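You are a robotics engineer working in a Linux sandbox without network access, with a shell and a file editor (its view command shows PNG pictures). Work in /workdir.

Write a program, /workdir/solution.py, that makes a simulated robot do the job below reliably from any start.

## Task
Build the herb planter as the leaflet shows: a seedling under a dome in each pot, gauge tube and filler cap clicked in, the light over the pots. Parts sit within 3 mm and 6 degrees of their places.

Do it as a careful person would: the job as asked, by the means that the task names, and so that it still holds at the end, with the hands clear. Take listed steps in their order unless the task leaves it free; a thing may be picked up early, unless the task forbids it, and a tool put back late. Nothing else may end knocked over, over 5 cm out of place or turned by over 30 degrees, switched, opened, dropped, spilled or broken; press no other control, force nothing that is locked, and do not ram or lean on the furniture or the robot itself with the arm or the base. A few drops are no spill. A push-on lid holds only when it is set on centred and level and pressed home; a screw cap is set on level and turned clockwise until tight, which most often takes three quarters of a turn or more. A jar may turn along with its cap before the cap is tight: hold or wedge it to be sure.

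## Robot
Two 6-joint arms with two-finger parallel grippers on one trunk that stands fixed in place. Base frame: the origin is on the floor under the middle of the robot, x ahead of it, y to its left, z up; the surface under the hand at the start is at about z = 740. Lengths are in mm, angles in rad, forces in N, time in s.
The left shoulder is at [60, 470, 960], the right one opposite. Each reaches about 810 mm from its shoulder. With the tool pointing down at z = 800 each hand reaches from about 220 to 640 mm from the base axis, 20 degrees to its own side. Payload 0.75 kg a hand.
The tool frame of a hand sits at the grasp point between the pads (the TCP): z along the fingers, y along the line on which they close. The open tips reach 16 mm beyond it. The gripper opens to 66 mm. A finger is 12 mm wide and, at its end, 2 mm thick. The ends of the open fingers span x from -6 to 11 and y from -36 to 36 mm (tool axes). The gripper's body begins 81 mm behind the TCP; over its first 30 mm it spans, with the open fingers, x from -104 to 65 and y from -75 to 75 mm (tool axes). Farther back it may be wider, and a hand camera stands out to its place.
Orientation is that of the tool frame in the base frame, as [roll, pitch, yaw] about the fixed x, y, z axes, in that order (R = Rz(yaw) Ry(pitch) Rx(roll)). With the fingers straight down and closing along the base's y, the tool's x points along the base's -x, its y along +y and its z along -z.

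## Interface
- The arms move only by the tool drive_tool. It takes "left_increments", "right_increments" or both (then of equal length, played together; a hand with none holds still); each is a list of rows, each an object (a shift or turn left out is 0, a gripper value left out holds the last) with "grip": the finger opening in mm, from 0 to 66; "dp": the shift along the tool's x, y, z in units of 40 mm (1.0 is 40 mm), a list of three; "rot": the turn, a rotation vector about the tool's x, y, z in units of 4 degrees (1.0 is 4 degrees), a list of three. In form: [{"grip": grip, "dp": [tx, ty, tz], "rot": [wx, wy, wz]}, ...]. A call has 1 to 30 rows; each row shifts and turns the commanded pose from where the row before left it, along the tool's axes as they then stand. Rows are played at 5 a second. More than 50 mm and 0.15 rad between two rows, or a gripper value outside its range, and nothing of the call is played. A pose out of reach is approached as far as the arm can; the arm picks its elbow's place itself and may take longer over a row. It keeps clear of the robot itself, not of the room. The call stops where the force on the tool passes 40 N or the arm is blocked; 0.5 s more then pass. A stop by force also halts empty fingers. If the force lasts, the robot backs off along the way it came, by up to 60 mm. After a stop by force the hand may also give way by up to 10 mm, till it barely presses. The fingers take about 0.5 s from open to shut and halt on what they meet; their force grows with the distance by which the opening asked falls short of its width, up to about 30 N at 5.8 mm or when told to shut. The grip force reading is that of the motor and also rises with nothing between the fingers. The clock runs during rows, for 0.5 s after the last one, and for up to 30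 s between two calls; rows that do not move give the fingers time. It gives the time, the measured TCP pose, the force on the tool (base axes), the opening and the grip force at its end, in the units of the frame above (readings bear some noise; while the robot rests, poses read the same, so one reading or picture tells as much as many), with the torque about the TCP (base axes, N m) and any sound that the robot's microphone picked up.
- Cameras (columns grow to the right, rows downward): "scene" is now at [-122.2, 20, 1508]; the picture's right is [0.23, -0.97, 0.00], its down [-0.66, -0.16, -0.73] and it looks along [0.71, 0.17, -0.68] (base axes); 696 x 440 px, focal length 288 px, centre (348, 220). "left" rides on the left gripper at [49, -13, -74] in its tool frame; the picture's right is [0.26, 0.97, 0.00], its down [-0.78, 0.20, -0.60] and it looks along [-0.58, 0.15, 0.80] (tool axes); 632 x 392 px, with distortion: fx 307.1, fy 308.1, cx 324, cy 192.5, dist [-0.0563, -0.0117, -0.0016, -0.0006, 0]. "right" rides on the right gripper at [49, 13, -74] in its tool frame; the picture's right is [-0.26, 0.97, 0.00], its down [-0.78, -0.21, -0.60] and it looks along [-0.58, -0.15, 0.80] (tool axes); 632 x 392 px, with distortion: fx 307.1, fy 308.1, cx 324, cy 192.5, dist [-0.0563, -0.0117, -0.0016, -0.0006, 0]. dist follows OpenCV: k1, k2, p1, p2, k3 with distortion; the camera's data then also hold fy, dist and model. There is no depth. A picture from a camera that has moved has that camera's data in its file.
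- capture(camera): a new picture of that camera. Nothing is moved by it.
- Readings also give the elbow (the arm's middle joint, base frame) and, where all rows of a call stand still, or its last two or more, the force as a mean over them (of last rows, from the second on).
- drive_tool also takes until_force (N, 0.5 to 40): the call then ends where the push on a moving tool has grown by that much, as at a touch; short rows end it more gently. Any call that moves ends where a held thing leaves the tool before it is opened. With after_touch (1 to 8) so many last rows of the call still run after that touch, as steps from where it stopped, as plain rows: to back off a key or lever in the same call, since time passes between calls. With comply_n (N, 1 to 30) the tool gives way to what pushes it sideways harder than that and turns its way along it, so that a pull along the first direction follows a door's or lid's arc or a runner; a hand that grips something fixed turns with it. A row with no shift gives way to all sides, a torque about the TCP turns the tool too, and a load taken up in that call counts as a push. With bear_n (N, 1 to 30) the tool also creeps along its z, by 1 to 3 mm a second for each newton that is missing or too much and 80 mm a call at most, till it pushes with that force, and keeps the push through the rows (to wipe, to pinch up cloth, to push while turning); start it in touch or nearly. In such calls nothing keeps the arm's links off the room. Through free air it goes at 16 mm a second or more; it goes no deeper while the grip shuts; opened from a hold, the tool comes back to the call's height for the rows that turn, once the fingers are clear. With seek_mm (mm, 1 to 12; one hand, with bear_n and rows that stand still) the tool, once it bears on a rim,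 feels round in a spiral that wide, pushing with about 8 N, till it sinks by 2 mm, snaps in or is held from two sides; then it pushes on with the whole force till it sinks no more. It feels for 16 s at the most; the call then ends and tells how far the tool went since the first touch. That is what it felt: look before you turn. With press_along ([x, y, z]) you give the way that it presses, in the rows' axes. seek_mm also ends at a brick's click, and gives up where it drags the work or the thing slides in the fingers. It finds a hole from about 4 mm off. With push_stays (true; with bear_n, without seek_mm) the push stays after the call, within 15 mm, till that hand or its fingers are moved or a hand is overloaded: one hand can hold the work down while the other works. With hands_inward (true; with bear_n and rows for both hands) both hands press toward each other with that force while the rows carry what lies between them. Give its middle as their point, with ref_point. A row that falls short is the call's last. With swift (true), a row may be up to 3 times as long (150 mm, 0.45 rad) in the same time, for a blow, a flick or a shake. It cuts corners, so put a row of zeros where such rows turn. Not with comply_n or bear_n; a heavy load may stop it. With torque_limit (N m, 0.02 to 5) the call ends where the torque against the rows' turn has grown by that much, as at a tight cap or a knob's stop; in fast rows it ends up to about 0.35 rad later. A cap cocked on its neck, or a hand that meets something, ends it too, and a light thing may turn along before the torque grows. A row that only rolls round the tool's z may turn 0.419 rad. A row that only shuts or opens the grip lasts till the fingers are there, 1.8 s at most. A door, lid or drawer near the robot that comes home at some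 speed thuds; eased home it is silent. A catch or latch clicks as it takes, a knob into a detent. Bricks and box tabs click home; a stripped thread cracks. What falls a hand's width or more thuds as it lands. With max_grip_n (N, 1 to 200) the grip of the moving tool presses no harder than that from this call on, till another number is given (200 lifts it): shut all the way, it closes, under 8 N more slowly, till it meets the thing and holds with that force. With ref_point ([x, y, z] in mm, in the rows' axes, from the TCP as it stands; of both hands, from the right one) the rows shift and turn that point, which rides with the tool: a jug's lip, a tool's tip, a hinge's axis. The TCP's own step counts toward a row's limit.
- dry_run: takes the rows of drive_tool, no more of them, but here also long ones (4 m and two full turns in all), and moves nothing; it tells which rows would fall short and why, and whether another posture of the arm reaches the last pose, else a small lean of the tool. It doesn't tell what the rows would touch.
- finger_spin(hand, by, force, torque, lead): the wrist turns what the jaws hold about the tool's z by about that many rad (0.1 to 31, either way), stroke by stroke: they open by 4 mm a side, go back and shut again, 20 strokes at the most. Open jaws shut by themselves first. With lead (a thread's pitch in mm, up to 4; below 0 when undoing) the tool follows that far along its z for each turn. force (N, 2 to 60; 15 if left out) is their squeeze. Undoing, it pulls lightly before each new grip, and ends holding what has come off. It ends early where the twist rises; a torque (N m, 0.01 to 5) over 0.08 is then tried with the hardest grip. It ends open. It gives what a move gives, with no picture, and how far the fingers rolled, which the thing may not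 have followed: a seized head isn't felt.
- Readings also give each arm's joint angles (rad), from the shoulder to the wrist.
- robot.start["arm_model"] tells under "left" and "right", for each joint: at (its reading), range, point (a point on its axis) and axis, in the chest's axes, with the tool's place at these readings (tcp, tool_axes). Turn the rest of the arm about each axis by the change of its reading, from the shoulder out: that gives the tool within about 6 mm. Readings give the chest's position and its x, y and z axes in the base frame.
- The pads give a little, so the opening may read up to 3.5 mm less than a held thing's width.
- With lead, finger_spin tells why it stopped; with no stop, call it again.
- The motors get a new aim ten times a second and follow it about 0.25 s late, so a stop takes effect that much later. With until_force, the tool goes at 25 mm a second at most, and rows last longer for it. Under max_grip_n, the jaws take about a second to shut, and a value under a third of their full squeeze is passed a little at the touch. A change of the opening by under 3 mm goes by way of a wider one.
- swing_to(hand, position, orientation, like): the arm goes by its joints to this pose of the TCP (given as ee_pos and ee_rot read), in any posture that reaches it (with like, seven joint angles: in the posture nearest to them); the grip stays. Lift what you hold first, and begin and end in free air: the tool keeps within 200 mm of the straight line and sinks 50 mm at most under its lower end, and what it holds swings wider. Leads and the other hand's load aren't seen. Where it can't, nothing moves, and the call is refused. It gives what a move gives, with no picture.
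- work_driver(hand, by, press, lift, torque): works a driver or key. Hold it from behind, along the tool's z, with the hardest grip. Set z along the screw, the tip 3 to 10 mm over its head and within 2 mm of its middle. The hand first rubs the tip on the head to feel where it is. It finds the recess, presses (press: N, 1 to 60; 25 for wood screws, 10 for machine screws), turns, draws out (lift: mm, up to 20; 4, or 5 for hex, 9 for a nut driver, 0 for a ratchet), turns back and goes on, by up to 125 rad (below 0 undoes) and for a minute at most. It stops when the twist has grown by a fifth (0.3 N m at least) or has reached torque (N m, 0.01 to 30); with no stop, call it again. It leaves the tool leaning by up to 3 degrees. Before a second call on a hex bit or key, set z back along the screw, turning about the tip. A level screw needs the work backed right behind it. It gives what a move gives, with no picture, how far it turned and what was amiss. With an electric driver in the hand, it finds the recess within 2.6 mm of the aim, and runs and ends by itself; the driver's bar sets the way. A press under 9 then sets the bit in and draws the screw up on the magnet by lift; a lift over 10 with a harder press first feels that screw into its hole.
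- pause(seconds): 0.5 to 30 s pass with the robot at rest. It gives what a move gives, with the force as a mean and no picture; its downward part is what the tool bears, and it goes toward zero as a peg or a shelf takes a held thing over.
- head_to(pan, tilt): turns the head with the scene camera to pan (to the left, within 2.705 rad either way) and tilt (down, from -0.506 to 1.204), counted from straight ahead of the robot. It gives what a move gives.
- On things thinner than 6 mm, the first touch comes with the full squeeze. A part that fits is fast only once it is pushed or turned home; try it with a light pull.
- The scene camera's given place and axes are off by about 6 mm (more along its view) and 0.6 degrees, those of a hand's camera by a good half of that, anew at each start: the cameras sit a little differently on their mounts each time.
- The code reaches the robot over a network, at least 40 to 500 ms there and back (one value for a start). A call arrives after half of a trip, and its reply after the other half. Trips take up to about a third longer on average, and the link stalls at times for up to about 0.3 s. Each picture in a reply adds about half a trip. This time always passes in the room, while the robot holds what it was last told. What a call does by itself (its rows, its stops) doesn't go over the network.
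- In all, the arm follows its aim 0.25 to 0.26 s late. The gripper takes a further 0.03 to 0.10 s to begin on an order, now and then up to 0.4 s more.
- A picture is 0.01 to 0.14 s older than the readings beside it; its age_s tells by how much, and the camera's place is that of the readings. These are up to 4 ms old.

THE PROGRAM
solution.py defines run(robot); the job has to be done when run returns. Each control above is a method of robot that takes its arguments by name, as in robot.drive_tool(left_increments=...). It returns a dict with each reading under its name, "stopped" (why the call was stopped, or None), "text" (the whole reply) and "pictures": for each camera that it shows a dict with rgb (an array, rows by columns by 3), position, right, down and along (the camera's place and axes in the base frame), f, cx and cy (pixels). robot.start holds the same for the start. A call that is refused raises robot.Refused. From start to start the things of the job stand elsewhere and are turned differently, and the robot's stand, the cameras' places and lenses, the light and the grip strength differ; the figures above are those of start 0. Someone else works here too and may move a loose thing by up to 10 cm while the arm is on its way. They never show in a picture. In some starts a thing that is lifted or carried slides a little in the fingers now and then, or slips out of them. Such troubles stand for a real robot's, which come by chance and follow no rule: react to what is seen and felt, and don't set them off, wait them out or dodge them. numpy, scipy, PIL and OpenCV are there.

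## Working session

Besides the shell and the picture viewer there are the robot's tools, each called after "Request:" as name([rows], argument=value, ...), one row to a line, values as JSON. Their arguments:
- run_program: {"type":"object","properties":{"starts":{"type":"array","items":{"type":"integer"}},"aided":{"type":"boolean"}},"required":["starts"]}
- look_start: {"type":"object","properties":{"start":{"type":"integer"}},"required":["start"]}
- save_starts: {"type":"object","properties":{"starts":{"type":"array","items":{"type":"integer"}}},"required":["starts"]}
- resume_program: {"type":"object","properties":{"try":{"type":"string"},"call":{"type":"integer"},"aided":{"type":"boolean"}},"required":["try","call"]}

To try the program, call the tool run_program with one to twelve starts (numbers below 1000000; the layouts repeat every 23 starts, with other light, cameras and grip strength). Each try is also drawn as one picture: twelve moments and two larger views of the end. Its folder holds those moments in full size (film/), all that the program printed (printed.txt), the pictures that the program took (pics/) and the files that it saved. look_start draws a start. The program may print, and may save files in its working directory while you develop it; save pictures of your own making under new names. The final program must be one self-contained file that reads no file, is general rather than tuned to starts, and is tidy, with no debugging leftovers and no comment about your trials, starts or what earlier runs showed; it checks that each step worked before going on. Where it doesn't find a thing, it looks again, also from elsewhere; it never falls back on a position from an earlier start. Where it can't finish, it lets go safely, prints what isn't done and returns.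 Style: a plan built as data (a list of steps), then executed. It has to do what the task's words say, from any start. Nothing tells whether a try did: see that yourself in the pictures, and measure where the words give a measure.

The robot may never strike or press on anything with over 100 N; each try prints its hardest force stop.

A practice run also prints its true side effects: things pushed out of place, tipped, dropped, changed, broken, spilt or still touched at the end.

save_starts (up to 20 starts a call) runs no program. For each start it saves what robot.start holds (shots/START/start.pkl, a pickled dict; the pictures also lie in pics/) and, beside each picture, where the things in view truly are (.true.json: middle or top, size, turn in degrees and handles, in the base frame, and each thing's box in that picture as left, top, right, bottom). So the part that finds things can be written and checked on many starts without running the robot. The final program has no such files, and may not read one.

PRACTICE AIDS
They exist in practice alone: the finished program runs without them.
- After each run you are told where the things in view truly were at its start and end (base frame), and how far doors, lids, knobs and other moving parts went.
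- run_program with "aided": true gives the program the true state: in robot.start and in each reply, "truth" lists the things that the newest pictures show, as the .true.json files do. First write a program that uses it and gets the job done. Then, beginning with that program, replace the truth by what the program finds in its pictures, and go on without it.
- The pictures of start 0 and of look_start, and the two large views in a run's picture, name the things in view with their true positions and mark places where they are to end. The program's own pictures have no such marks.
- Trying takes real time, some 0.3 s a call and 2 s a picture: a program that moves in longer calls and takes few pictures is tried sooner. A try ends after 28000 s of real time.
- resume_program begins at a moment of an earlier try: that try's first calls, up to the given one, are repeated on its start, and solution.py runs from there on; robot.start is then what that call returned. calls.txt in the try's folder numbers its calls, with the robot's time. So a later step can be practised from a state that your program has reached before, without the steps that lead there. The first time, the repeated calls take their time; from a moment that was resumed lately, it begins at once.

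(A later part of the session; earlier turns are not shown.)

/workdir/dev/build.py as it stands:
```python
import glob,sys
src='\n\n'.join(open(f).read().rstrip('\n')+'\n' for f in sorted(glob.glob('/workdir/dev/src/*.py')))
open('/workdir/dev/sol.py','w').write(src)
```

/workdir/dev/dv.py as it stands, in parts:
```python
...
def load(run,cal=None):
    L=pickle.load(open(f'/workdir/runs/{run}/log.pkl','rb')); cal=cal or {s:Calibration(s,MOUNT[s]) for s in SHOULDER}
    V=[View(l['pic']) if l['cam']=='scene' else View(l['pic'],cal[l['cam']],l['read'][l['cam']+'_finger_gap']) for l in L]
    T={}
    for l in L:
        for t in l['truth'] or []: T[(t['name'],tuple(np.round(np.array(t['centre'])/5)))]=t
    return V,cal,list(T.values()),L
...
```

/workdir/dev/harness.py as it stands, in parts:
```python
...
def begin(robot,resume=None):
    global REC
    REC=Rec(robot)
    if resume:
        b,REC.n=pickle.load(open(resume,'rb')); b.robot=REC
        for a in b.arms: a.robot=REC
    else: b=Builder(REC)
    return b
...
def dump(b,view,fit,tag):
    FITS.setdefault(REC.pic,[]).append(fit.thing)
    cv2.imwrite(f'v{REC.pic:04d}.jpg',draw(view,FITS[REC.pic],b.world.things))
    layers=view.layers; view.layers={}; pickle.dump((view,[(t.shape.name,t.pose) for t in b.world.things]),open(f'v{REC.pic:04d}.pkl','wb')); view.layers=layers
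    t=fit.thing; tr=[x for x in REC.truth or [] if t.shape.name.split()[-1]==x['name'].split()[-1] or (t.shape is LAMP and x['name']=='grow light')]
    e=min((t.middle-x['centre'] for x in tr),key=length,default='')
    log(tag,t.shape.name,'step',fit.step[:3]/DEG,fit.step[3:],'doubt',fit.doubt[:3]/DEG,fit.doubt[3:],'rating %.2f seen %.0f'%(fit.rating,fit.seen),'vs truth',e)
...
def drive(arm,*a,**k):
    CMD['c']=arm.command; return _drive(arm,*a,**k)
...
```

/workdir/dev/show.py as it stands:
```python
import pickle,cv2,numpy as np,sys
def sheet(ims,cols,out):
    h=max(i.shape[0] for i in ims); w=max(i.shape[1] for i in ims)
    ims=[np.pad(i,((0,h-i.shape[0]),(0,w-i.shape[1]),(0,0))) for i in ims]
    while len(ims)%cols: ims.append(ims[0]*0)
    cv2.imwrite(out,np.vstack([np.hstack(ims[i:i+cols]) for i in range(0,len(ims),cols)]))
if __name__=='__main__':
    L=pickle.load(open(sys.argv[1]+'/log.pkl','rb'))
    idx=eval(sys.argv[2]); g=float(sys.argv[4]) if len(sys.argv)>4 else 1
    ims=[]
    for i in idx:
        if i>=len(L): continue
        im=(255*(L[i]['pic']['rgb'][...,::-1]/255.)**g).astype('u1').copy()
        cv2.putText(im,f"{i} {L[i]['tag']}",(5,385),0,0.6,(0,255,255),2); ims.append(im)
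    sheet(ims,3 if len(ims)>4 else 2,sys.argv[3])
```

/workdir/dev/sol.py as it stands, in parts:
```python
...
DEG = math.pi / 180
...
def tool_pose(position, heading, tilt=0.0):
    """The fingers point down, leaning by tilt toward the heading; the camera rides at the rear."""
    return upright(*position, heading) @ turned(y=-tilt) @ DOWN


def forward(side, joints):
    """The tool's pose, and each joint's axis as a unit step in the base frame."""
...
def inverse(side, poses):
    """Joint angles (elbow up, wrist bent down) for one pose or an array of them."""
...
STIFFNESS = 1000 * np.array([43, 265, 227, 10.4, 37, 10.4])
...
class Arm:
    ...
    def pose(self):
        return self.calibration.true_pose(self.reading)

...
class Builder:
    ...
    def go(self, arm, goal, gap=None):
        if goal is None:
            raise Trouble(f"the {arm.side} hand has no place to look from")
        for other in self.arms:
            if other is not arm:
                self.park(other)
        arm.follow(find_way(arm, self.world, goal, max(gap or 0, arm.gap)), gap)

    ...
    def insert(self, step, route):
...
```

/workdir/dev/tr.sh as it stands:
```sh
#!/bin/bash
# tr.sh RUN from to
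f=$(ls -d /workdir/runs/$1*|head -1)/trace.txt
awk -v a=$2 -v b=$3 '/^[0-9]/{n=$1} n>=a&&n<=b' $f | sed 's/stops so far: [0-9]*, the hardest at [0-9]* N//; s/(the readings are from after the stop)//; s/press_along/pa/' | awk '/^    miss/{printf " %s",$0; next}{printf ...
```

```bash
cd /workdir/dev; ./tr.sh 023 112 215 300 | cut -c1-200; cat /tmp/mock.txt
```

```text
112 248s r 21 [ 173. -554. 1018.3] F [ 2.6 -1.7 1.8] gap 17.9 0.0 
113 252s l 18 [349.5 532.8 934. ] F [-4.8 -0.6 -0.6] gap 57.8 0.0 
114 257s l 18 [473.3 338.5 840.1] F [ 1.1 -0.8 2.6] gap 57.8 0.1 
115 capture left
 refit deck step [ 0. 0. -0.1] [-0.1 -0.4 0. ] doubt [0.1 0.1 0.1] [0.1 0.1 0.3] rating 0.98 seen 276 vs truth [ 1. -2.1 4. ]
116 260s l 9 [475.1 344.1 808.7] F [-5.3 0.9 0.9] gap 40.7 0.1 
117 261s l 3 [480.6 343.1 808.7] F [-2.9 0.5 0.1] gap 40.7 0.1 miss [ 0.9 -0.6 -1.2] [-0.3 -0.1 -0.1]
118 capture left
 refit deck step [ 0. 0. -0.2] [ 0.6 -0. 0. ] doubt [0.1 0.1 0.1] [0.2 0.1 0.2] rating 0.96 seen 296 vs truth [ 1.6 -2.1 4. ]
119 263s l 3 [481.7 343.1 806.8] F [-0.4 0.2 1.6] gap 40.7 0.0 miss [ 1.5 -0.5 2.9] [-0.4 -0.4 -0.1]
120 264s l 3 [480.1 343.8 804.4] F [ 2.9 -1.6 1.6] gap 40.7 0.0 miss [-0.1 0.2 -1.2] [-0.4 -0.3 -0. ]
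121 266s l 6 [480.1 343.7 788.7] F [-0.2 0.5 1.3] gap 40.7 0.0 miss [-0.1 0.3 1.4] [-0.3 -0.3 0. ]
122 268s l 4 [481. 343.6 783.7] F [ 0.8 -1.1 2.2] gap 40.7 0.0 miss [0.8 0.3 0.9] [-0.4 -0.5 0.1]
123 269s l 3 [480.9 343.7 782. ] F [1.7 0.1 2.6] gap 40.7 0.1 miss [ 0.7 0.4 -0.3] [-0.4 -0.6 0.1]
124 270s l 3 [480.6 343.8 781.5] F [ 1.1 -0.5 2.7] gap 40.7 0.3 miss [0.4 0.5 0.2] [-0.4 -0.5 0.1]
125 271s l 3 [479.7 343.8 780.1] F [ 0.3 -0.2 2.7] gap 40.7 0.1 miss [-0.5 0.5 -0.2] [-0.4 -0.5 0.1]
126 273s l 3 [479.6 343.5 779.7] F [ 3.5 -0.5 5.7] gap 25.5 30.2 
127 275s l 9 [475.7 344.3 800.3] F [ 0.2 0.4 -5.7] gap 25.5 30.2 
128 282s l 27 [282. -39.8 880.5] F [ 0. -1. 1.6] gap 25.5 29.8 
129 capture left
 load deck step [-0.1 0.5 -0.1] [-0.9 0.1 0.6] doubt [0.2 0.1 0.1] [0.1 0.1 0.3] rating 0.92 seen 242 vs truth [ 0.5 -1.5 3. ]
 refit trough step [0. 0. 0.1] [-0.2 -1.2 0. ] doubt [0.1 0.1 0.2] [0.7 1.4 0.8] rating 0.99 seen 64 vs truth [ 0.6 -2.1 0. ]
130 285s l 9 [382.3 -10.3 850.6] F [ 0.7 -1.6 0.9] gap 25.5 30.7 
131 286s l 3 [378.6 -11.6 846. ] F [-7.1 10.3 -2.5] gap 25.5 29.9 miss [-2.6 2.5 -5.7] [ 1.1 0.4 -0.1]
132 capture left
 load deck step [-0.4 0.8 0. ] [-1. 0.1 -0.1] doubt [0.2 0.1 0.1] [0.1 0.1 0.3] rating 0.90 seen 242 vs truth [ 0.6 -1.4 4. ]
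 refit trough step [0. 0. 0.] [0. 0. 0.] doubt [0.1 0.1 0.4] [0.6 2.1 1. ] rating 0.87 seen 7 vs truth [ 0.6 -2.1 0. ]
133 289s l 4 [379.1 -17.4 843.7] F [ 1.3 -1.4 1.1] gap 25.5 29.9 miss [-1.7 -3.9 3. ] [-0.1 0.1 -0.2]
134 290s l 4 [380.3 -12.7 835.5] F [ 2.4 -4.3 -1.5] gap 25.5 30.0 miss [-0.6 1. -4.4] [ 0.3 0.4 -0.2]
135 292s l 3 [380.2 -12.5 835.4] F [-4.8 6.2 -1.8] gap 25.5 30.0 miss [-0.7 1.2 -1.2] [ 0.3 0.4 -0.2]
136 293s l 3 [381.3 -13.9 839.2] F [-6.4 10.7 -2. ] gap 25.5 30.0 miss [ 0.4 -0.2 2.6] [ 0.2 0.4 -0.2]
137 296s l 12 {'bear_n': 2.0, 'pa': [0.11, -0.03, 0.99]} [382. -17.2 832.6] F [ 0. -1.7 2.5] gap 25.5 30.4 
 touched [ 1.3 -4.3 4.8]
138 298s l 7 [381.3 -16. 831.5] F [-2.3 4.6 4.1] gap 25.5 30.2 
 pressed 5 [ 0.5 -2.8 3.7]
139 300s l 5 [381.3 -15.9 831.5] F [-6.3 8.1 0.6] gap 25.5 29.7 
 rested [ 0.5 -2.7 3.7]
140 capture left
 load deck step [-0.7 -0.1 0.1] [-0.9 0. -0.2] doubt [0.2 0.1 0.1] [0.1 0.1 0.3] rating 0.91 seen 243 vs truth [ 0.3 -1.5 3.7]
 refit trough step [0. 0. 0.9] [ 3.8 -2. 0. ] doubt [0.1 0.1 0.1] [0.2 2.7 0.4] rating 1.06 seen 30 vs truth [ 4.5 -4.1 0. ]
141 303s l 8 [381.1 -16.4 847.7] F [ 0.4 -0.4 -6. ] gap 25.5 30.4 
142 304s l 0 {'position': [381.1, -16.4, 862.7], 'orientation': [3.11, 0.11, 1.53]} [378.7 -12.7 851.9] F [-5.2 9.1 -1.9] gap 25.5 29.9 
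143 305s l 4 [380.6 -14.1 840.3] F [ 5.6 -7.9 -2. ] gap 25.5 29.9 miss [-0.4 -0.5 -7.4] [0.3 0.5 0. ]
144 capture left
 load deck step [-0.5 0. -0.1] [-0.9 0. 0.3] doubt [0.2 0.1 0.1] [0.1 0.1 0.3] rating 0.90 seen 242 vs truth [ 0.4 -1.2 3.1]
 refit trough step [0. 0. 0.] [0. 0. 0.] doubt [0.1 0.1 0.4] [0.7 2.2 1. ] rating 0.91 seen 8 vs truth [ 4.5 -4.1 0. ]
145 308s l 4 [383.7 -13.9 843.4] F [-5.3 7.3 -1.8] gap 25.5 29.8 miss [-2. 0.9 3.1] [-0.2 -0.4 -0.3]
146 309s l 3 [385.9 -15.1 845.6] F [-7.3 10.2 -1.7] gap 25.5 29.9 miss [ 0.4 -0.6 3.7] [-0.5 -0.6 -0.1]
147 310s l 3 [386.9 -14.6 840.8] F [-7.1 9.8 -0.6] gap 25.5 30.3 miss [ 1.2 0.3 -0.4] [ 0.2 -0.3 -0. ]
148 312s l 3 [387. -14.7 840.7] F [-3.2 3.7 -0.5] gap 25.5 30.1 miss [1.3 0.2 0.5] [ 0.2 -0.3 -0. ]
149 313s l 3 [387. -14.6 840.5] F [ 0.6 -0.1 0.3] gap 25.5 30.0 miss [1.3 0.3 0.3] [ 0.3 -0.3 0.1]
150 314s l 3 [386.2 -15.3 840.2] F [ 2.9 -3. 0.1] gap 25.5 30.1 miss [ 0.5 -0.6 0.2] [ 0.2 -0.3 0.2]
151 315s l 3 [385. -13.5 836.2] F [ 4.8 -5.9 -0.9] gap 25.5 29.9 miss [-0.8 1.4 -3.6] [ 0.5 -0.1 0.3]
152 316s l 3 [385.7 -14.7 839. ] F [-6.9 9.8 -1.3] gap 25.5 30.1 miss [-0.1 0.1 1.5] [ 0.4 -0.2 0.3]
153 320s l 12 {'bear_n': 2.0, 'pa': [0.09, -0.04, 1.0]} [387.2 -17.3 835.4] F [-0.9 3.9 1.1] gap 25.5 30.0 
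 touched [ 3. -2.9 6.3]
154 321s l 6 [385.4 -15.6 835. ] F [-5.2 7.3 2.3] gap 25.5 29.5 
 pressed 5 [ 0.8 -1.1 6.3]
155 323s l 5 [385.6 -15.5 835.2] F [ 2.6 -3.4 1.7] gap 25.5 29.9 
 rested [ 1. -0.8 6.5]
156 capture left
 load deck step [-0.5 -0.4 -0. ] [-0.8 0.1 0.2] doubt [0.2 0.2 0.1] [0.1 0.1 0.3] rating 0.90 seen 245 vs truth [ 0.9 -1.3 3.8]
 refit trough step [0. 0. 0.7] [ 6.8 -3.6 0. ] doubt [0.1 0.1 0.1] [0.4 5.6 0.6] rating 0.91 seen 30 vs truth [11.2 -7.6 0. ]
157 326s l 8 [385.9 -17. 851.3] F [ 0.4 -1.5 -6.2] gap 25.5 30.2 
158 327s l 0 {'position': [385.9, -17.0, 866.3], 'orientation': [3.11, 0.09, 1.56]} [383.2 -13.1 854.1] F [-6.7 10.5 -1.8] gap 25.5 30.3 
159 329s l 4 [384.9 -14.7 842.8] F [ 4.4 -7.9 -1.1] gap 25.5 29.5 miss [ 0.1 0.4 -5.8] [ 0.6 0.1 -0. ]
160 capture left
 load deck step [-0.9 -0. -0. ] [-0.8 0.1 -0.4] doubt [0.2 0.1 0.1] [0.1 0.1 0.3] rating 0.91 seen 244 vs truth [ 0.7 -1.6 3.6]
 refit trough step [ 0. 0. -0.5] [ 1.6 -4.4 0. ] doubt [0.1 0.1 0.1] [0.2 3.4 0.5] rating 1.04 seen 32 vs truth [ 12.8 -12. 0. ]
161 331s l 5 [391.1 -22.6 848.4] F [-6.4 11.5 -2.2] gap 25.5 29.6 miss [-1.9 -0.9 7.1] [ 0. -0.6 -0.3]
162 333s l 4 [394.3 -21.3 842.8] F [-5.8 7.9 -0.5] gap 25.5 30.1 miss [1.3 0.5 1.1] [ 0.2 -0.5 -0.3]
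163 334s l 3 [395.3 -22.5 842.3] F [ 1.4 -3.2 1.8] gap 25.5 30.0 miss [ 2.6 -1. 0.9] [-0.3 -0.8 -0.2]
164 335s l 3 [393.6 -21.9 839.6] F [ 2. -2.5 -0.4] gap 25.5 29.8 miss [ 0.5 -0.5 -1. ] [-0.1 -0.3 0. ]
165 336s l 3 [392.4 -20.6 836.1] F [ 2.6 -3.9 -0.7] gap 25.5 30.4 miss [-0.8 0.9 -3. ] [ 0.2 -0.1 0.1]
166 338s l 3 [392.1 -21.4 838. ] F [-8. 11.6 -1. ] gap 25.5 29.5 miss [-1.2 -0. 1.2] [0. 0.1 0.2]
167 339s l 3 [392.4 -21.7 838.7] F [-7.9 12. -1.8] gap 25.5 30.0 miss [-0.9 -0.3 0.6] [-0.1 0.1 -0. ]
168 340s l 3 [393.8 -21.4 838. ] F [-7.2 11.6 -1.8] gap 25.5 30.1 miss [ 0.5 0.1 -0.5] [ 0. 0.1 -0. ]
169 343s l 12 {'bear_n': 2.0, 'pa': [0.1, -0.03, 0.99]} [394.8 -23. 828.1] F [0.4 0.1 5.1] gap 25.5 29.9 
 touched [ 2. -0.5 0.2]
170 344s l 4 [394.8 -23. 828.2] F [-2.7 3.3 1.7] gap 25.5 30.0 
 rested [ 2. -0.5 0.3]
171 346s l 3 [394.7 -23. 828. ] F [-1.8 2.8 1.1] gap 33.4 0.1 
172 348s l 9 [394.3 -24. 854.6] F [ 0.9 -1.2 -4.4] gap 33.4 0.0 
173 349s l 0 {'position': [394.3, -24.0, 869.6], 'orientation': [3.12, 0.1, 1.55]} [392.1 -20.7 859.5] F [-7.1 10.2 -0.4] gap 33.4 0.2 
174 352s l 10 [ 336.3 51.2 1012.1] F [ 5.9 -10. 3.3] gap 33.4 0.1 
175 capture left
 refit deck step [0. 0. 0.2] [1.7 0.1 0. ] doubt [0.1 0.1 0.1] [0.2 0.2 0.5] rating 1.05 seen 323 vs truth [ 0.5 -1.9 4. ]
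 seated deck step [0.1 0.1 0. ] [-0. 0. -0.] doubt [0.2 0.3 0.1] [0.1 0.2 0.3] rating 1.05 seen 323 vs truth [ 0.5 -1.9 4. ]
 free deck step [0.1 0.7 0. ] [-0.1 0.1 0.1] doubt [0.3 0.6 0.1] [0.2 0.2 0.6] rating 1.05 seen 323 vs truth [ 0.7 -1.9 4.1]
 CHECKPOINT deck 175
 route 0.0 float True right tilt 0 q [0.05, 0.68, 1.3, -0.0, 1.15, 0.05] [0.78, 0.58, 1.49, 0.0, 1.07, 0.48]
176 358s l 21 [ 164.8 564.3 1020.5] F [3.4 1.7 1.7] gap 33.4 0.0 
177 362s r 16 [ 552.9 -441.3 899.3] F [ 0.1 -0.2 2.9] gap 17.9 0.0 
178 capture right
 refit float step [ 0. 0. -0.] [-0.7 -0.2 0. ] doubt [0.1 0.1 0. ] [0.4 0.2 0.9] rating 1.05 seen 49 vs truth [-1. -1.3 -0.1]
179 364s r 6 [ 565.5 -443.9 860.6] F [-4.2 -0.8 1.9] gap 20.5 0.1 
180 365s r 3 [ 567.2 -444.3 860.4] F [-7.1 0. 0.3] gap 20.5 0.1 miss [-1.7 -0.4 -1.5] [0.1 0.5 0.3]
181 capture right
 refit float step [0. 0. 0.] [0. 0.1 0. ] doubt [0.1 0.1 0. ] [0.3 0.1 0.8] rating 1.09 seen 57 vs truth [-1. -1.2 -0.1]
182 367s r 3 [ 568.5 -444.7 858.4] F [-8.3 -1.4 0.3] gap 20.5 0.1 miss [-0.5 -0.9 -0.2] [0.1 0.5 0.3]
183 368s r 3 [ 569.1 -444.4 856.4] F [-6.4 -0.2 1.4] gap 20.5 0.0 miss [ 0.1 -0.6 0.5] [0.1 0.4 0.4]
184 370s r 5 [ 572.8 -444.1 845.3] F [0.2 0.4 1.8] gap 20.5 0.1 miss [ 3.8 -0.3 3.7] [ 0.1 -0.3 0.4]
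185 371s r 4 [ 569.9 -444.3 837.7] F [0.6 0.8 3.3] gap 20.5 0.1 miss [ 0.9 -0.5 -0.1] [ 0.1 -0.3 0.4]
186 372s r 3 [ 569. -443.6 835.9] F [0.4 0. 2. ] gap 20.5 0.2 miss [-0. 0.2 -0.6] [ 0.1 -0.2 0.4]
187 374s r 3 [ 569.1 -443.5 835.5] F [ 0.8 -0.1 2.8] gap 20.5 0.0 miss [0.1 0.3 0.9] [ 0.1 -0.3 0.4]
188 375s r 3 [ 568.8 -443.4 835.1] F [-0.9 0.4 3.6] gap 4.6 30.3 
189 377s r 9 [ 566.6 -442. 853.8] F [ 1.9 1.4 -4.1] gap 4.6 30.5 
190 382s r 20 [ 391.2 -109.9 914.1] F [4.6 5.5 0.8] gap 4.6 30.4 
191 capture right
 load float step [ 0.3 -1.1 0. ] [0.9 0.2 0.7] doubt [0.3 0.9 1. ] [1.1 0.3 1.6] rating 0.87 seen 54 vs truth [-0.4 -0.9 -0.1]
 refit deck step [ 0. 0. -0.] [0.3 0.6 0. ] doubt [0.1 0.1 0.1] [0.1 0.1 0.3] rating 1.01 seen 336 vs truth [ 0.8 -1.3 4. ]
192 385s r 7 [ 399.8 -137.3 906.7] F [ 4.9 4.3 -0.6] gap 4.6 29.5 
193 387s r 4 [ 400. -135.6 910.7] F [ 1.9 1.5 -2.6] gap 4.6 30.2 miss [-2.5 -1.1 -5.5] [-0.3 0.7 -0. ]
194 capture right
 load float step [ 0. -0.1 0. ] [0.1 0. 0.1] doubt [0.3 0.6 1. ] [0.9 0.3 1.4] rating 0.99 seen 54 vs truth [-0.1 -1.4 0.2]
 refit deck step [ 0. 0. -0.] [-0. -0.4 0. ] doubt [0.1 0.1 0.1] [0.1 0.2 0.3] rating 0.98 seen 253 vs truth [ 0.7 -1.7 4. ]
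195 389s r 4 [ 403.2 -136.1 909.2] F [ 6.8 7.3 -1.5] gap 4.6 29.6 miss [ 2.9 -0.1 2.5] [ 0.3 -0.1 0. ]
196 390s r 3 [ 399.6 -135.8 907.5] F [ 7.2 6.1 -0.4] gap 4.6 30.2 miss [-0.5 0.2 -0. ] [ 0.2 -0.2 0. ]
197 392s r 3 [ 399.8 -135.6 907.6] F [ 6.3 5.8 -0.8] gap 4.6 29.9 miss [-0.4 0.6 1.1] [ 0.3 -0.2 0. ]
198 393s r 3 [ 399.9 -135.5 906.6] F [ 5.7 5.8 -0.4] gap 4.6 29.6 miss [0.1 0.8 0.1] [ 0.4 -0.4 -0. ]
199 394s r 3 [ 399.4 -136.3 906.3] F [ 4.9 4.9 -0.8] gap 4.6 30.0 miss [-0.6 -0.1 0.3] [ 0.4 -0.3 0. ]
200 395s r 3 [ 399.4 -136.3 906.5] F [ 2.3 2.5 -0.6] gap 4.6 30.1 miss [-0.6 -0.1 0.7] [ 0.4 -0.3 0. ]
201 397s r 3 [ 399.5 -136.3 906.7] F [ 3. 2.9 -1.5] gap 4.6 30.0 miss [-0.5 -0.1 0.8] [ 0.4 -0.3 0. ]
202 398s r 3 [ 399.7 -136.3 906.7] F [ 1.3 1.2 -0.9] gap 4.6 29.9 miss [-0.2 0.1 0.7] [ 0.5 -0.4 -0. ]
203 404s r 30 {'bear_n': 2.0, 'pa': [-0.01, -0.01, 1.0]} [ 402.1 -135.2 902.5] F [1.6 1.8 4.2] gap 4.6 30.3 
 touched [ 3.6 2.3 67.1]
204 406s r 6 [ 401.8 -135.7 902.3] F [2. 2.4 6.2] gap 4.6 30.4 
 pressed 5 [ 3. 1.7 66.9]
205 408s r 4 [ 400.6 -136.9 902.5] F [0.1 0.5 1.8] gap 4.6 29.9 
 rested [ 1.3 0. 67. ]
206 capture right
 load float step [-0.2 -1.6 0. ] [0.8 0.1 0.3] doubt [0.3 0.8 1. ] [1.1 0.3 1.4] rating 0.95 seen 54 vs truth [-1.1 -1.1 -0. ]
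 refit deck step [ 0. 0. -0.2] [0.1 0.3 0. ] doubt [0.1 0.1 0.1] [0.1 0.2 0.3] rating 0.95 seen 226 vs truth [ 0.8 -0.4 4. ]
207 411s r 8 [ 403.3 -134.8 921.4] F [ 1.9 1.6 -3.1] gap 4.6 30.1 
208 412s r 0 {'position': [403.3, -134.8, 936.4], 'orientation': [3.13, 0.0, -2.82]} [ 400.1 -137.3 926.7] F [-4.6 -4.3 -1.9] gap 4.6 30.5 
209 414s r 5 [ 403.3 -134.4 921.4] F [0.4 0. 2.3] gap 4.6 29.8 miss [3.6 2. 6.9] [ 0.5 -0.4 0. ]
210 capture right
 load float step [-0.1 -1.3 0. ] [0.6 0. 0.1] doubt [0.3 0.9 1. ] [1.1 0.3 1.3] rating 0.98 seen 53 vs truth [-0.4 -1.2 0. ]
 refit deck step [0. 0. 0.2] [-0.1 -0.3 0. ] doubt [0.1 0.1 0.1] [0.2 0.2 0.4] rating 0.96 seen 215 vs truth [ 0.8 -0.7 4. ]
211 416s r 5 [ 401. -135.6 908.8] F [-1.3 -1.8 1.3] gap 4.6 29.6 miss [-0.9 0. -1.2] [ 0.1 -0.1 0.1]
212 417s r 3 [ 401.3 -136.1 906.8] F [-3. -2.8 1.2] gap 4.6 29.8 miss [-0.8 -0.7 -0.5] [-0.1 0. 0.2]
213 419s r 3 [ 401.3 -135.6 904.3] F [-5.8 -4.7 0.6] gap 4.6 30.0 miss [-1. -0.5 -1.8] [-0.2 0.1 0.1]
214 420s r 3 [ 402.9 -135.1 904.8] F [-6.1 -5.8 -0.3] gap 4.6 30.3 miss [0.8 0.3 0.2] [-0.1 0. 0.1]
215 421s r 3 [ 403. -135. 904.8] F [-3.8 -3.1 -0.6] gap 4.6 29.9 miss [ 0.9 0.4 -0.1] [-0.1 0. 0.1]
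1 cpu 55 sim 968 calls 464 pics 99 21 
     0 seedling 4 little seen deck 13
2 cpu 79 sim 1012 calls 483 pics 102 22 
3 cpu 33 sim 870 calls 425 pics 93 19 
     -0.8 filler cap hand [624.0, -456.0, 766.0]
4 cpu 46 sim 927 calls 446 pics 96 20 
     0 deck little seen trough 8
5 cpu 41 sim 913 calls 445 pics 96 20 
6 cpu 50 sim 957 calls 462 pics 99 21 
7 cpu 40 sim 915 calls 445 pics 96 20 
8 cpu 50 sim 977 calls 464 pics 99 21 
9 cpu 82 sim 996 calls 482 pics 102 22 
     0 deck little seen trough 6
10 cpu 49 sim 968 calls 464 pics 99 21 
11 cpu 77 sim 970 calls 466 pics 99 21 
     0 deck little seen trough 6
12 cpu 44 sim 876 calls 427 pics 93 19 
13 cpu 50 sim 973 calls 463 pics 99 21 
14 cpu 34 sim 935 calls 461 pics 99 21 
     0 float little seen deck 3
     0 gauge tube little seen deck 10
15 cpu 67 sim 1052 calls 504 pics 105 23 
     0 deck little seen trough 6
16 cpu 44 sim 988 calls 467 pics 99 21 
     0 deck little seen trough 6
17 cpu 47 sim 973 calls 465 pics 99 21 
18 cpu 49 sim 976 calls 463 pics 99 21 
     0 deck little seen trough 8
19 cpu 66 sim 1017 calls 482 pics 102 22 
     0 gauge tube little seen deck 0
20 cpu 27 sim 876 calls 426 pics 93 19 
     0 float little seen deck 3
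     0 gauge tube little seen deck 10
21 cpu 83 sim 985 calls 469 pics 99 21 
     0 deck little seen trough 6
22 cpu 43 sim 950 calls 461 pics 99 21 
```

```bash
cd /workdir/dev; cat > ../solution.py <<'E'
import sys; sys.path.insert(0,'/workdir/dev')
from harness import *
import harness
def run(robot):
    b=begin(robot,'/workdir/runs/023_start0/cp_deck.pkl'); R=harness.REC; D=[]
    arm=b.arms[0]
    def rec(tag,q):
        d=R.last; D.append((tag,q,arm.reading,np.r_[d['right_wrist_torque'],d['right_contact_force']],d['right_joint angles'],d['clock']))
    def to(q,tag,rows=2,rest=1):
        q0=inverse('right',arm.command)
        arm.drive([forward('right',q0+(q-q0)*(k+1)/rows)[0] for k in range(rows)],rest=rest); rec(tag,q)
    step=np.array([1.2,4,3.5,1.5,3,1.5])*1e-3
    for n,(spot,head,tilt) in enumerate((((400,-135,905),45,0),((340,80,880),62,30))):
        p=tool_pose(spot,head*DEG,tilt*DEG)
        b.go(arm,p); q=inverse('right',arm.command); rec(f'{n}go',q)
        for s in [1]*6+[-1]*13+[1]*13+[-1]*6:
            q=q+s*step*(1,1,-1,1,-1,1); to(q,f'{n}all')
        for k in range(3): to(q,f'{n}wait',2,8)
        if n==0:
            for s in [1]*9+[-1]*9:
                q=q+s*step*(0,0,0,0,1,0); to(q,f'{n}wrist')
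            for s in [1]*8+[-1]*8:
                q=q+s*step*(1,0,0,0,0,0); to(q,f'{n}waist')
    pickle.dump(D,open('D.pkl','wb'))
E
```

```text
(no output)
```

Request:
resume_program(try="023_start0", call=175)

```text
start 0: the program ran to its end; ended at 516 s after 119 calls; force stops 0; side effects: none; picture: runs/024_start0/film.png
truly, at the start (base frame, mm): planter trough middle [522.0, -31.0, 770.0], turned -91.0 degrees; planter deck middle [480.0, 384.0, 763.0], turned 180.0 degrees; seedling pot middle [376.0, -125.0, 766.0], turned -120.0 degrees; basil seedling middle [608.0, -379.0, 780.0], turned -98.0 degrees; seedling dome middle [538.0, -281.0, 765.0], turned -110.0 degrees; seedling pot middle [752.0, -350.0, 766.0], turned -96.0 degrees; basil seedling middle [295.0, -207.0, 776.0], turned -163.0 degrees; seedling dome middle [522.0, -570.0, 761.0], turned 11.0 degrees; seedling pot middle [385.0, 115.0, 766.0], turned 65.0 degrees; basil seedling middle [407.0, -316.0, 780.0], turned 133.0 degrees; seedling dome middle [368.0, -250.0, 765.0], turned -9.0 degrees; seedling pot middle [618.0, -304.0, 770.0], turned 21.0 degrees; basil seedling middle [633.0, -111.0, 776.0], turned -130.0 degrees; seedling dome middle [426.0, -395.0, 765.0], turned -2.0 degrees; level float middle [568.0, -444.0, 788.0], turned -91.0 degrees; light post middle [604.0, 250.0, 809.0], turned -90.0 degrees
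truly, at the end (base frame, mm): planter trough middle [341.0, -12.0, 770.0], turned -89.0 degrees; planter deck middle [355.0, -22.0, 812.0], turned -88.0 degrees; seedling pot middle [516.0, -373.0, 770.0], turned -150.0 degrees; basil seedling middle [608.0, -379.0, 780.0], turned -98.0 degrees; seedling dome middle [538.0, -281.0, 765.0], turned -110.0 degrees; seedling pot middle [752.0, -350.0, 766.0], turned -96.0 degrees; basil seedling middle [295.0, -207.0, 776.0], turned -163.0 degrees; seedling dome middle [522.0, -570.0, 761.0], turned 11.0 degrees; seedling pot middle [322.0, 515.0, 766.0], turned 148.0 degrees; basil seedling middle [407.0, -316.0, 780.0], turned 133.0 degrees; seedling dome middle [368.0, -250.0, 765.0], turned -9.0 degrees; seedling pot middle [618.0, -304.0, 770.0], turned 21.0 degrees; basil seedling middle [633.0, -111.0, 776.0], turned -130.0 degrees; level float middle [568.0, -444.0, 788.0], turned -91.0 degrees; light post middle [604.0, 250.0, 809.0], turned -90.0 degrees; grow light middle [437.0, 250.0, 757.0], turned 0.0 degrees
```

```bash
cd /workdir/dev; cat > t50.py <<'E'
from dv import *
np.set_printoptions(precision=1,formatter={'float':lambda v:'%5.1f'%v})
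D=pickle.load(open(glob.glob(f'/workdir/runs/{sys.argv[1]}*/D.pkl')[0],'rb'))
for tag,q,rd,w,ja,t in D:
    if tag.endswith('go'): q0=q; print('q0',q.round(2).tolist())
    qm=inverse('right',rd); pose,axes=forward('right',qm)
    tau=axes.T@np.r_[1000*w[:3]+np.cross(pose[:3,3],w[3:]),w[3:]]
    if sys.argv[2] in tag: print(tag[1:].ljust(5),((q-q0)*1e3)[:5],((qm-q0)*1e3)[:5],'lag',((qm-q)*1e3),'tau/K',(tau/STIFFNESS*1e3)[:5])
E
python t50.py 024 0
```

```text
q0 [0.77, 0.49, 1.39, 0.01, 1.28, -0.03]
go    [  0.0   0.0   0.0   0.0   0.0] [ -0.2   0.6  12.9  -0.4  -5.0] lag [ -0.2   0.6  12.9  -0.4  -5.0  -1.0] tau/K [ 13.4  -2.1  -0.7  23.1   4.1]
all   [  1.2   4.0  -3.5   1.5  -3.0] [  0.0   7.7  12.4  -0.6  -4.5] lag [ -1.2   3.7  15.9  -2.1  -1.5  -2.2] tau/K [  0.1  -0.4   6.9  -3.7  33.6]
all   [  2.4   8.0  -7.0   3.0  -6.0] [  0.7  13.5   8.6   2.6  -4.5] lag [ -1.7   5.5  15.6  -0.4   1.5  -1.9] tau/K [ -0.5   2.1  11.0 -11.4  45.6]
all   [  3.6  12.0 -10.5   4.5  -9.0] [  1.9  14.4   9.1   2.8 -11.8] lag [ -1.7   2.4  19.6  -1.7  -2.8  -2.4] tau/K [ -9.3  -1.0   4.0 -14.7  25.0]
all   [  4.8  16.0 -14.0   6.0 -12.0] [  3.7  22.6   1.9   2.8 -10.9] lag [ -1.1   6.6  15.9  -3.2   1.1  -2.1] tau/K [ -8.7   0.4   9.0 -15.5  42.1]
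all   [  6.0  20.0 -17.5   7.5 -15.0] [  5.6  26.9  -3.1   2.9 -12.2] lag [ -0.4   6.9  14.4  -4.6   2.8  -1.8] tau/K [  2.7   2.0   9.9   3.1  40.3]
all   [  7.2  24.0 -21.0   9.0 -18.0] [  5.0  28.0  -5.0   4.0 -14.4] lag [ -2.2   4.0  16.0  -5.0   3.6  -4.2] tau/K [-12.7   1.3   7.4 -19.3  34.2]
all   [  6.0  20.0 -17.5   7.5 -15.0] [  5.6  29.2  -6.3   7.2 -14.2] lag [ -0.4   9.2  11.2  -0.3   0.8  -3.1] tau/K [  4.9  -1.5   2.5   3.2  18.2]
all   [  4.8  16.0 -14.0   6.0 -12.0] [  4.8  28.0  -1.3   7.1 -15.9] lag [  0.0  12.0  12.7   1.1  -3.9  -4.3] tau/K [ -4.8  -0.8  -6.5 -13.5 -25.6]
all   [  3.6  12.0 -10.5   4.5  -9.0] [  3.8  28.3   0.9   6.9 -15.5] lag [  0.2  16.3  11.4   2.4  -6.5  -3.8] tau/K [  9.2  -3.3  -8.5   7.8 -27.8]
all   [  2.4   8.0  -7.0   3.0  -6.0] [  4.0  29.0   0.3   1.6 -11.6] lag [  1.6  21.0   7.3  -1.4  -5.6  -1.4] tau/K [  4.2  -0.8  -5.0  12.0 -23.9]
all   [  1.2   4.0  -3.5   1.5  -3.0] [  4.1  27.9   2.8   1.5 -10.2] lag [  2.9  23.9   6.3  -0.0  -7.2   0.1] tau/K [ -2.1  -1.5  -9.3   2.1 -42.1]
all   [  0.0   0.0   0.0   0.0   0.0] [  3.2  27.2  12.1   1.1  -9.7] lag [  3.2  27.2  12.1   1.1  -9.7  -0.1] tau/K [  1.1   1.7  -9.6   7.3 -49.6]
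all   [ -1.2  -4.0   3.5  -1.5   3.0] [  2.8  24.9  15.8  -3.2  -8.2] lag [  4.0  28.9  12.3  -1.7 -11.2   2.3] tau/K [ -3.2   2.1  -8.8   2.3 -51.5]
all   [ -2.4  -8.0   7.0  -3.0   6.0] [ -0.4  23.1  16.9  -3.8   4.5] lag [  2.0  31.1   9.9  -0.8  -1.5  -0.2] tau/K [  2.5   1.2  -4.8   4.8 -30.7]
all   [ -3.6 -12.0  10.5  -4.5   9.0] [ -1.2  20.2  16.3  -2.7   5.0] lag [  2.4  32.2   5.8   1.8  -4.0   0.3] tau/K [  0.5   1.5  -8.7   2.3 -48.4]
all   [ -4.8 -16.0  14.0  -6.0  12.0] [ -2.9  15.2  24.7  -2.0   5.7] lag [  1.9  31.2  10.7   4.0  -6.3  -1.2] tau/K [  0.0   0.0  -9.8  -1.7 -43.6]
all   [ -6.0 -20.0  17.5  -7.5  15.0] [ -2.9  11.5  27.7  -6.3  11.2] lag [  3.1  31.5  10.2   1.2  -3.8   2.6] tau/K [ 13.5   3.4  -1.3  25.9 -20.7]
all   [ -7.2 -24.0  21.0  -9.0  18.0] [ -5.9   8.9  27.1  -5.3  12.5] lag [  1.3  32.9   6.1   3.7  -5.5   1.8] tau/K [ -0.2   1.9  -7.8   6.0 -46.2]
all   [ -8.4 -28.0  24.5 -10.5  21.0] [ -8.4   4.4  31.5  -5.5  12.6] lag [ -0.0  32.4   7.0   5.0  -8.4   0.8] tau/K [  1.2   0.2 -10.8  11.0 -53.1]
all   [ -7.2 -24.0  21.0  -9.0  18.0] [ -8.4   4.1  31.0  -5.5  13.4] lag [ -1.2  28.1  10.0   3.5  -4.6  -0.7] tau/K [ -9.9   3.4  -2.5  -9.3 -26.1]
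all   [ -6.0 -20.0  17.5  -7.5  15.0] [ -7.6   3.8  30.8  -7.5  13.9] lag [ -1.6  23.8  13.3  -0.0  -1.1  -0.8] tau/K [ -5.4   4.2   0.9  -1.3 -11.7]
all   [ -4.8 -16.0  14.0  -6.0  12.0] [ -8.1   2.1  32.3  -7.4  10.9] lag [ -3.3  18.1  18.3  -1.4  -1.1  -1.8] tau/K [ -3.0   2.9   0.4  -5.5  -5.5]
all   [ -3.6 -12.0  10.5  -4.5   9.0] [ -6.3   3.2  28.4  -7.2  13.8] lag [ -2.7  15.2  17.9  -2.7   4.8  -1.6] tau/K [-15.4   3.2   5.8 -26.0  18.5]
all   [ -2.4  -8.0   7.0  -3.0   6.0] [ -4.8   3.1  23.6  -6.9   9.7] lag [ -2.4  11.1  16.6  -3.9   3.7  -2.7] tau/K [  2.5   2.7   7.7  -1.3  29.6]
all   [ -1.2  -4.0   3.5  -1.5   3.0] [ -3.5   3.5  16.2  -3.2   5.8] lag [ -2.3   7.5  12.7  -1.7   2.8  -2.0] tau/K [-10.4  -1.4   2.8 -18.8  21.5]
all   [  0.0   0.0   0.0   0.0   0.0] [ -2.7   5.5  14.6  -3.2   4.4] lag [ -2.7   5.5  14.6  -3.2   4.4  -4.7] tau/K [ -6.4   2.0   9.9 -10.9  41.5]
all   [  1.2   4.0  -3.5   1.5  -3.0] [ -1.3   8.6  10.2  -2.8  -1.3] lag [ -2.5   4.6  13.7  -4.3   1.7  -2.9] tau/K [  2.3  -0.9   1.7   3.6  13.4]
all   [  2.4   8.0  -7.0   3.0  -6.0] [  0.5  10.7   9.8  -2.8  -2.0] lag [ -1.9   2.7  16.8  -5.8   4.0  -2.6] tau/K [ -4.4   2.4   8.1 -10.6  33.3]
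all   [  3.6  12.0 -10.5   4.5  -9.0] [  2.0  17.3   4.8   1.8 -13.5] lag [ -1.6   5.3  15.3  -2.7  -4.5  -2.1] tau/K [ -2.2  -0.4   1.5 -11.7  11.3]
all   [  4.8  16.0 -14.0   6.0 -12.0] [  1.9  19.3   4.2   1.7 -12.9] lag [ -2.9   3.3  18.2  -4.3  -0.9  -4.6] tau/K [  5.2   1.6   9.4   1.2  39.3]
all   [  6.0  20.0 -17.5   7.5 -15.0] [  4.7  24.9  -2.1   1.8 -14.2] lag [ -1.3   4.9  15.4  -5.7   0.8  -5.4] tau/K [ -1.1   0.4   7.6 -14.3  35.2]
all   [  7.2  24.0 -21.0   9.0 -18.0] [  4.6  33.3 -13.3   6.3 -13.4] lag [ -2.6   9.3   7.7  -2.7   4.6  -0.3] tau/K [ -0.2   3.1  10.4  -9.2  36.3]
all   [  6.0  20.0 -17.5   7.5 -15.0] [  4.6  33.3 -13.3   6.3 -13.4] lag [ -1.4  13.3   4.2  -1.2   1.6   1.2] tau/K [ -3.9  -1.1  -2.1 -11.8  -5.9]
all   [  4.8  16.0 -14.0   6.0 -12.0] [  4.7  32.4  -4.3   5.2 -16.5] lag [ -0.1  16.4   9.7  -0.8  -4.5   3.1] tau/K [  7.5  -3.1  -7.5   6.8 -23.0]
all   [  3.6  12.0 -10.5   4.5  -9.0] [  5.0  32.6   1.2   5.0 -14.2] lag [  1.4  20.6  11.7   0.5  -5.2   5.0] tau/K [  2.6   0.3  -6.1  -5.8 -28.2]
all   [  2.4   8.0  -7.0   3.0  -6.0] [  2.8  33.1   0.4   6.5 -10.7] lag [  0.4  25.1   7.4   3.5  -4.7  -6.1] tau/K [ -0.0   1.3  -6.7   0.4 -39.2]
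all   [  1.2   4.0  -3.5   1.5  -3.0] [  2.6  31.6   5.5   6.5 -13.3] lag [  1.4  27.6   9.0   5.0 -10.3  -4.8] tau/K [-14.0  -0.1 -10.0 -18.4 -50.7]
all   [  0.0   0.0   0.0   0.0   0.0] [  1.8  27.8  11.4   0.9  -9.6] lag [  1.8  27.8  11.4   0.9  -9.6  -4.4] tau/K [  6.4   0.8  -9.3  19.4 -49.5]
wait  [  0.0   0.0   0.0   0.0   0.0] [  1.6  26.2  12.8   1.0  -9.4] lag [  1.6  26.2  12.8   1.0  -9.4  -2.6] tau/K [  3.8   1.3  -8.4  15.7 -46.5]
wait  [  0.0   0.0   0.0   0.0   0.0] [  1.6  25.7  13.6   1.0  -9.7] lag [  1.6  25.7  13.6   1.0  -9.7  -2.6] tau/K [  6.7   2.2  -7.0  14.5 -42.4]
wait  [  0.0   0.0   0.0   0.0   0.0] [  1.5  23.2  16.4   1.1 -12.0] lag [  1.5  23.2  16.4   1.1 -12.0  -2.8] tau/K [ -9.6   1.9  -5.6 -11.5 -33.0]
wrist [  0.0   0.0   0.0   0.0   3.0] [  1.7  22.5  14.1   0.7   2.0] lag [  1.7  22.5  14.1   0.7  -1.0  -2.4] tau/K [ -1.6   3.0   3.4  -0.9   4.0]
wrist [  0.0   0.0   0.0   0.0   6.0] [  1.4  22.8  12.9   0.5   2.9] lag [  1.4  22.8  12.9   0.5  -3.1  -4.5] tau/K [  7.2   1.0  -3.8  15.6 -20.1]
wrist [  0.0   0.0   0.0   0.0   9.0] [  0.9  21.8  14.6   0.6   8.3] lag [  0.9  21.8  14.6   0.6  -0.7  -1.0] tau/K [  9.1   2.8   4.8   8.3  10.2]
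wrist [  0.0   0.0   0.0   0.0  12.0] [  0.8  20.9  14.5   0.6   6.2] lag [  0.8  20.9  14.5   0.6  -5.8  -1.2] tau/K [  3.1   0.2  -7.6   9.0 -33.6]
wrist [  0.0   0.0   0.0   0.0  15.0] [  1.3  20.8  13.9   0.4  13.9] lag [  1.3  20.8  13.9   0.4  -1.1  -0.6] tau/K [ 10.1   2.7   3.6  17.7   5.0]
wrist [  0.0   0.0   0.0   0.0  18.0] [  1.1  20.8  13.2   0.4  14.6] lag [  1.1  20.8  13.2   0.4  -3.4  -0.7] tau/K [  2.4   0.0  -3.2   7.6 -15.0]
wrist [  0.0   0.0   0.0   0.0  21.0] [  1.1  20.7  13.0   0.4  14.9] lag [  1.1  20.7  13.0   0.4  -6.1  -0.7] tau/K [ -2.2   1.3  -3.8  -0.4 -21.2]
wrist [  0.0   0.0   0.0   0.0  24.0] [  1.3  20.1  12.5   0.3  19.0] lag [  1.3  20.1  12.5   0.3  -5.0  -0.5] tau/K [ -4.2   1.8  -0.5  -3.7 -11.1]
wrist [  0.0   0.0   0.0   0.0  27.0] [  1.1  19.7  12.8   0.3  19.1] lag [  1.1  19.7  12.8   0.3  -7.9  -0.7] tau/K [ -0.0  -1.1  -3.8  -1.7 -16.6]
wrist [  0.0   0.0   0.0   0.0  24.0] [  1.0  19.6  12.4   0.2  23.6] lag [  1.0  19.6  12.4   0.2  -0.4  -0.7] tau/K [ -8.2   3.0   2.9 -10.6   1.5]
wrist [  0.0   0.0   0.0   0.0  21.0] [  1.0  19.8  11.3   0.2  24.4] lag [  1.0  19.8  11.3   0.2   3.4  -0.7] tau/K [  0.4   3.3   4.7  -3.1   8.8]
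wrist [  0.0   0.0   0.0   0.0  18.0] [  1.0  19.8  11.0   0.4  17.8] lag [  1.0  19.8  11.0   0.4  -0.2  -0.9] tau/K [ -1.5  -0.4  -5.3  -0.7 -21.0]
wrist [  0.0   0.0   0.0   0.0  15.0] [  1.0  18.8  12.3   0.4  15.5] lag [  1.0  18.8  12.3   0.4   0.5  -1.9] tau/K [ -6.0   2.4   3.5  -6.6   8.7]
wrist [  0.0   0.0   0.0   0.0  12.0] [  0.9  18.6  11.9   0.6   9.1] lag [  0.9  18.6  11.9   0.6  -2.9  -2.0] tau/K [  2.2   1.1  -2.5   6.5 -12.4]
wrist [  0.0   0.0   0.0   0.0   9.0] [  0.9  18.5  11.7   0.6   9.4] lag [  0.9  18.5  11.7   0.6   0.4  -3.0] tau/K [ 15.4   2.1   0.7  28.0  -3.1]
wrist [  0.0   0.0   0.0   0.0   6.0] [  1.0  18.8  10.6   0.6  10.2] lag [  1.0  18.8  10.6   0.6   4.2  -3.0] tau/K [ -8.5   4.1   5.9 -14.2  12.4]
wrist [  0.0   0.0   0.0   0.0   3.0] [  0.3  18.2  11.3   0.8   0.2] lag [  0.3  18.2  11.3   0.8  -2.8  -4.8] tau/K [ 15.3  -2.5  -7.3  25.1 -23.6]
wrist [  0.0   0.0   0.0   0.0   0.0] [  0.2  17.9  11.7   0.8   0.0] lag [  0.2  17.9  11.7   0.8   0.0  -5.0] tau/K [  4.3  -0.5  -2.9   5.3 -12.8]
waist [  1.2   0.0   0.0   0.0   0.0] [  0.2  18.2  10.6   0.8   0.9] lag [ -1.0  18.2  10.6   0.8   0.9  -4.9] tau/K [ -7.6   2.2   1.9 -13.0  -0.2]
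waist [  2.4   0.0   0.0   0.0   0.0] [  0.2  18.0  10.4   0.8   1.2] lag [ -2.2  18.0  10.4   0.8   1.2  -4.9] tau/K [ -0.6   1.7   1.5  -5.7  -0.3]
waist [  3.6   0.0   0.0   0.0   0.0] [  0.2  18.3   9.3   0.8   2.1] lag [ -3.4  18.3   9.3   0.8   2.1  -4.9] tau/K [  8.8  -1.0   0.9  14.7   7.1]
waist [  4.8   0.0   0.0   0.0   0.0] [  0.6  18.4   8.8   0.9   2.5] lag [ -4.2  18.4   8.8   0.9   2.5  -4.5] tau/K [ -3.3   3.2   4.0  -7.2   6.0]
waist [  6.0   0.0   0.0   0.0   0.0] [  4.4  17.2  10.0   1.1   0.4] lag [ -1.6  17.2  10.0   1.1   0.4  -0.8] tau/K [  4.1   2.6   2.6   8.4   3.1]
waist [  7.2   0.0   0.0   0.0   0.0] [  4.4  17.2  10.0   1.1   0.4] lag [ -2.8  17.2  10.0   1.1   0.4  -0.8] tau/K [ -9.0  -1.0  -6.4 -17.7 -25.4]
waist [  8.4   0.0   0.0   0.0   0.0] [  5.6  17.5   9.1   1.2   1.0] lag [ -2.8  17.5   9.1   1.2   1.0   0.4] tau/K [ -4.2  -0.1  -2.0  -3.0  -8.4]
waist [  9.6   0.0   0.0   0.0   0.0] [  7.3  16.3  11.8   1.3  -0.6] lag [ -2.3  16.3  11.8   1.3  -0.6   2.1] tau/K [ -9.6   0.6  -1.0 -16.8  -6.8]
waist [  8.4   0.0   0.0   0.0   0.0] [  7.5  16.6  11.4   1.3  -0.4] lag [ -0.9  16.6  11.4   1.3  -0.4   2.2] tau/K [ -2.6   0.3  -2.4  -4.2 -12.3]
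waist [  7.2   0.0   0.0   0.0   0.0] [  7.5  16.5  11.3   1.3  -0.2] lag [  0.3  16.5  11.3   1.3  -0.2   2.2] tau/K [ -7.7  -1.4  -2.3 -12.7  -6.4]
waist [  6.0   0.0   0.0   0.0   0.0] [  7.5  16.5  11.3   1.3  -0.2] lag [  1.5  16.5  11.3   1.3  -0.2   2.2] tau/K [  4.9  -0.9  -2.0   9.1  -3.6]
waist [  4.8   0.0   0.0   0.0   0.0] [  7.5  16.5  11.3   1.3  -0.2] lag [  2.7  16.5  11.3   1.3  -0.2   2.2] tau/K [  3.3  -0.9  -3.3   1.8 -10.6]
waist [  3.6   0.0   0.0   0.0   0.0] [  5.9  16.3  11.6   1.2  -0.3] lag [  2.3  16.3  11.6   1.2  -0.3   0.6] tau/K [  3.6   0.2  -0.8   4.7  -2.3]
waist [  2.4   0.0   0.0   0.0   0.0] [  4.3  16.7  10.1   1.1   0.8] lag [  1.9  16.7  10.1   1.1   0.8  -0.9] tau/K [ -0.2  -2.3  -3.6   0.6  -7.9]
waist [  1.2   0.0   0.0   0.0   0.0] [  4.3  16.6   9.9   1.1   1.1] lag [  3.1  16.6   9.9   1.1   1.1  -0.9] tau/K [  5.8   2.4   4.9   7.3  13.5]
waist [  0.0   0.0   0.0   0.0   0.0] [  2.9  16.3  10.1   1.0   1.2] lag [  2.9  16.3  10.1   1.0   1.2  -2.2] tau/K [  4.2  -0.1  -1.4   9.7  -7.4]
q0 [1.09, 0.69, 1.22, -0.01, 0.73, 0.0]
```

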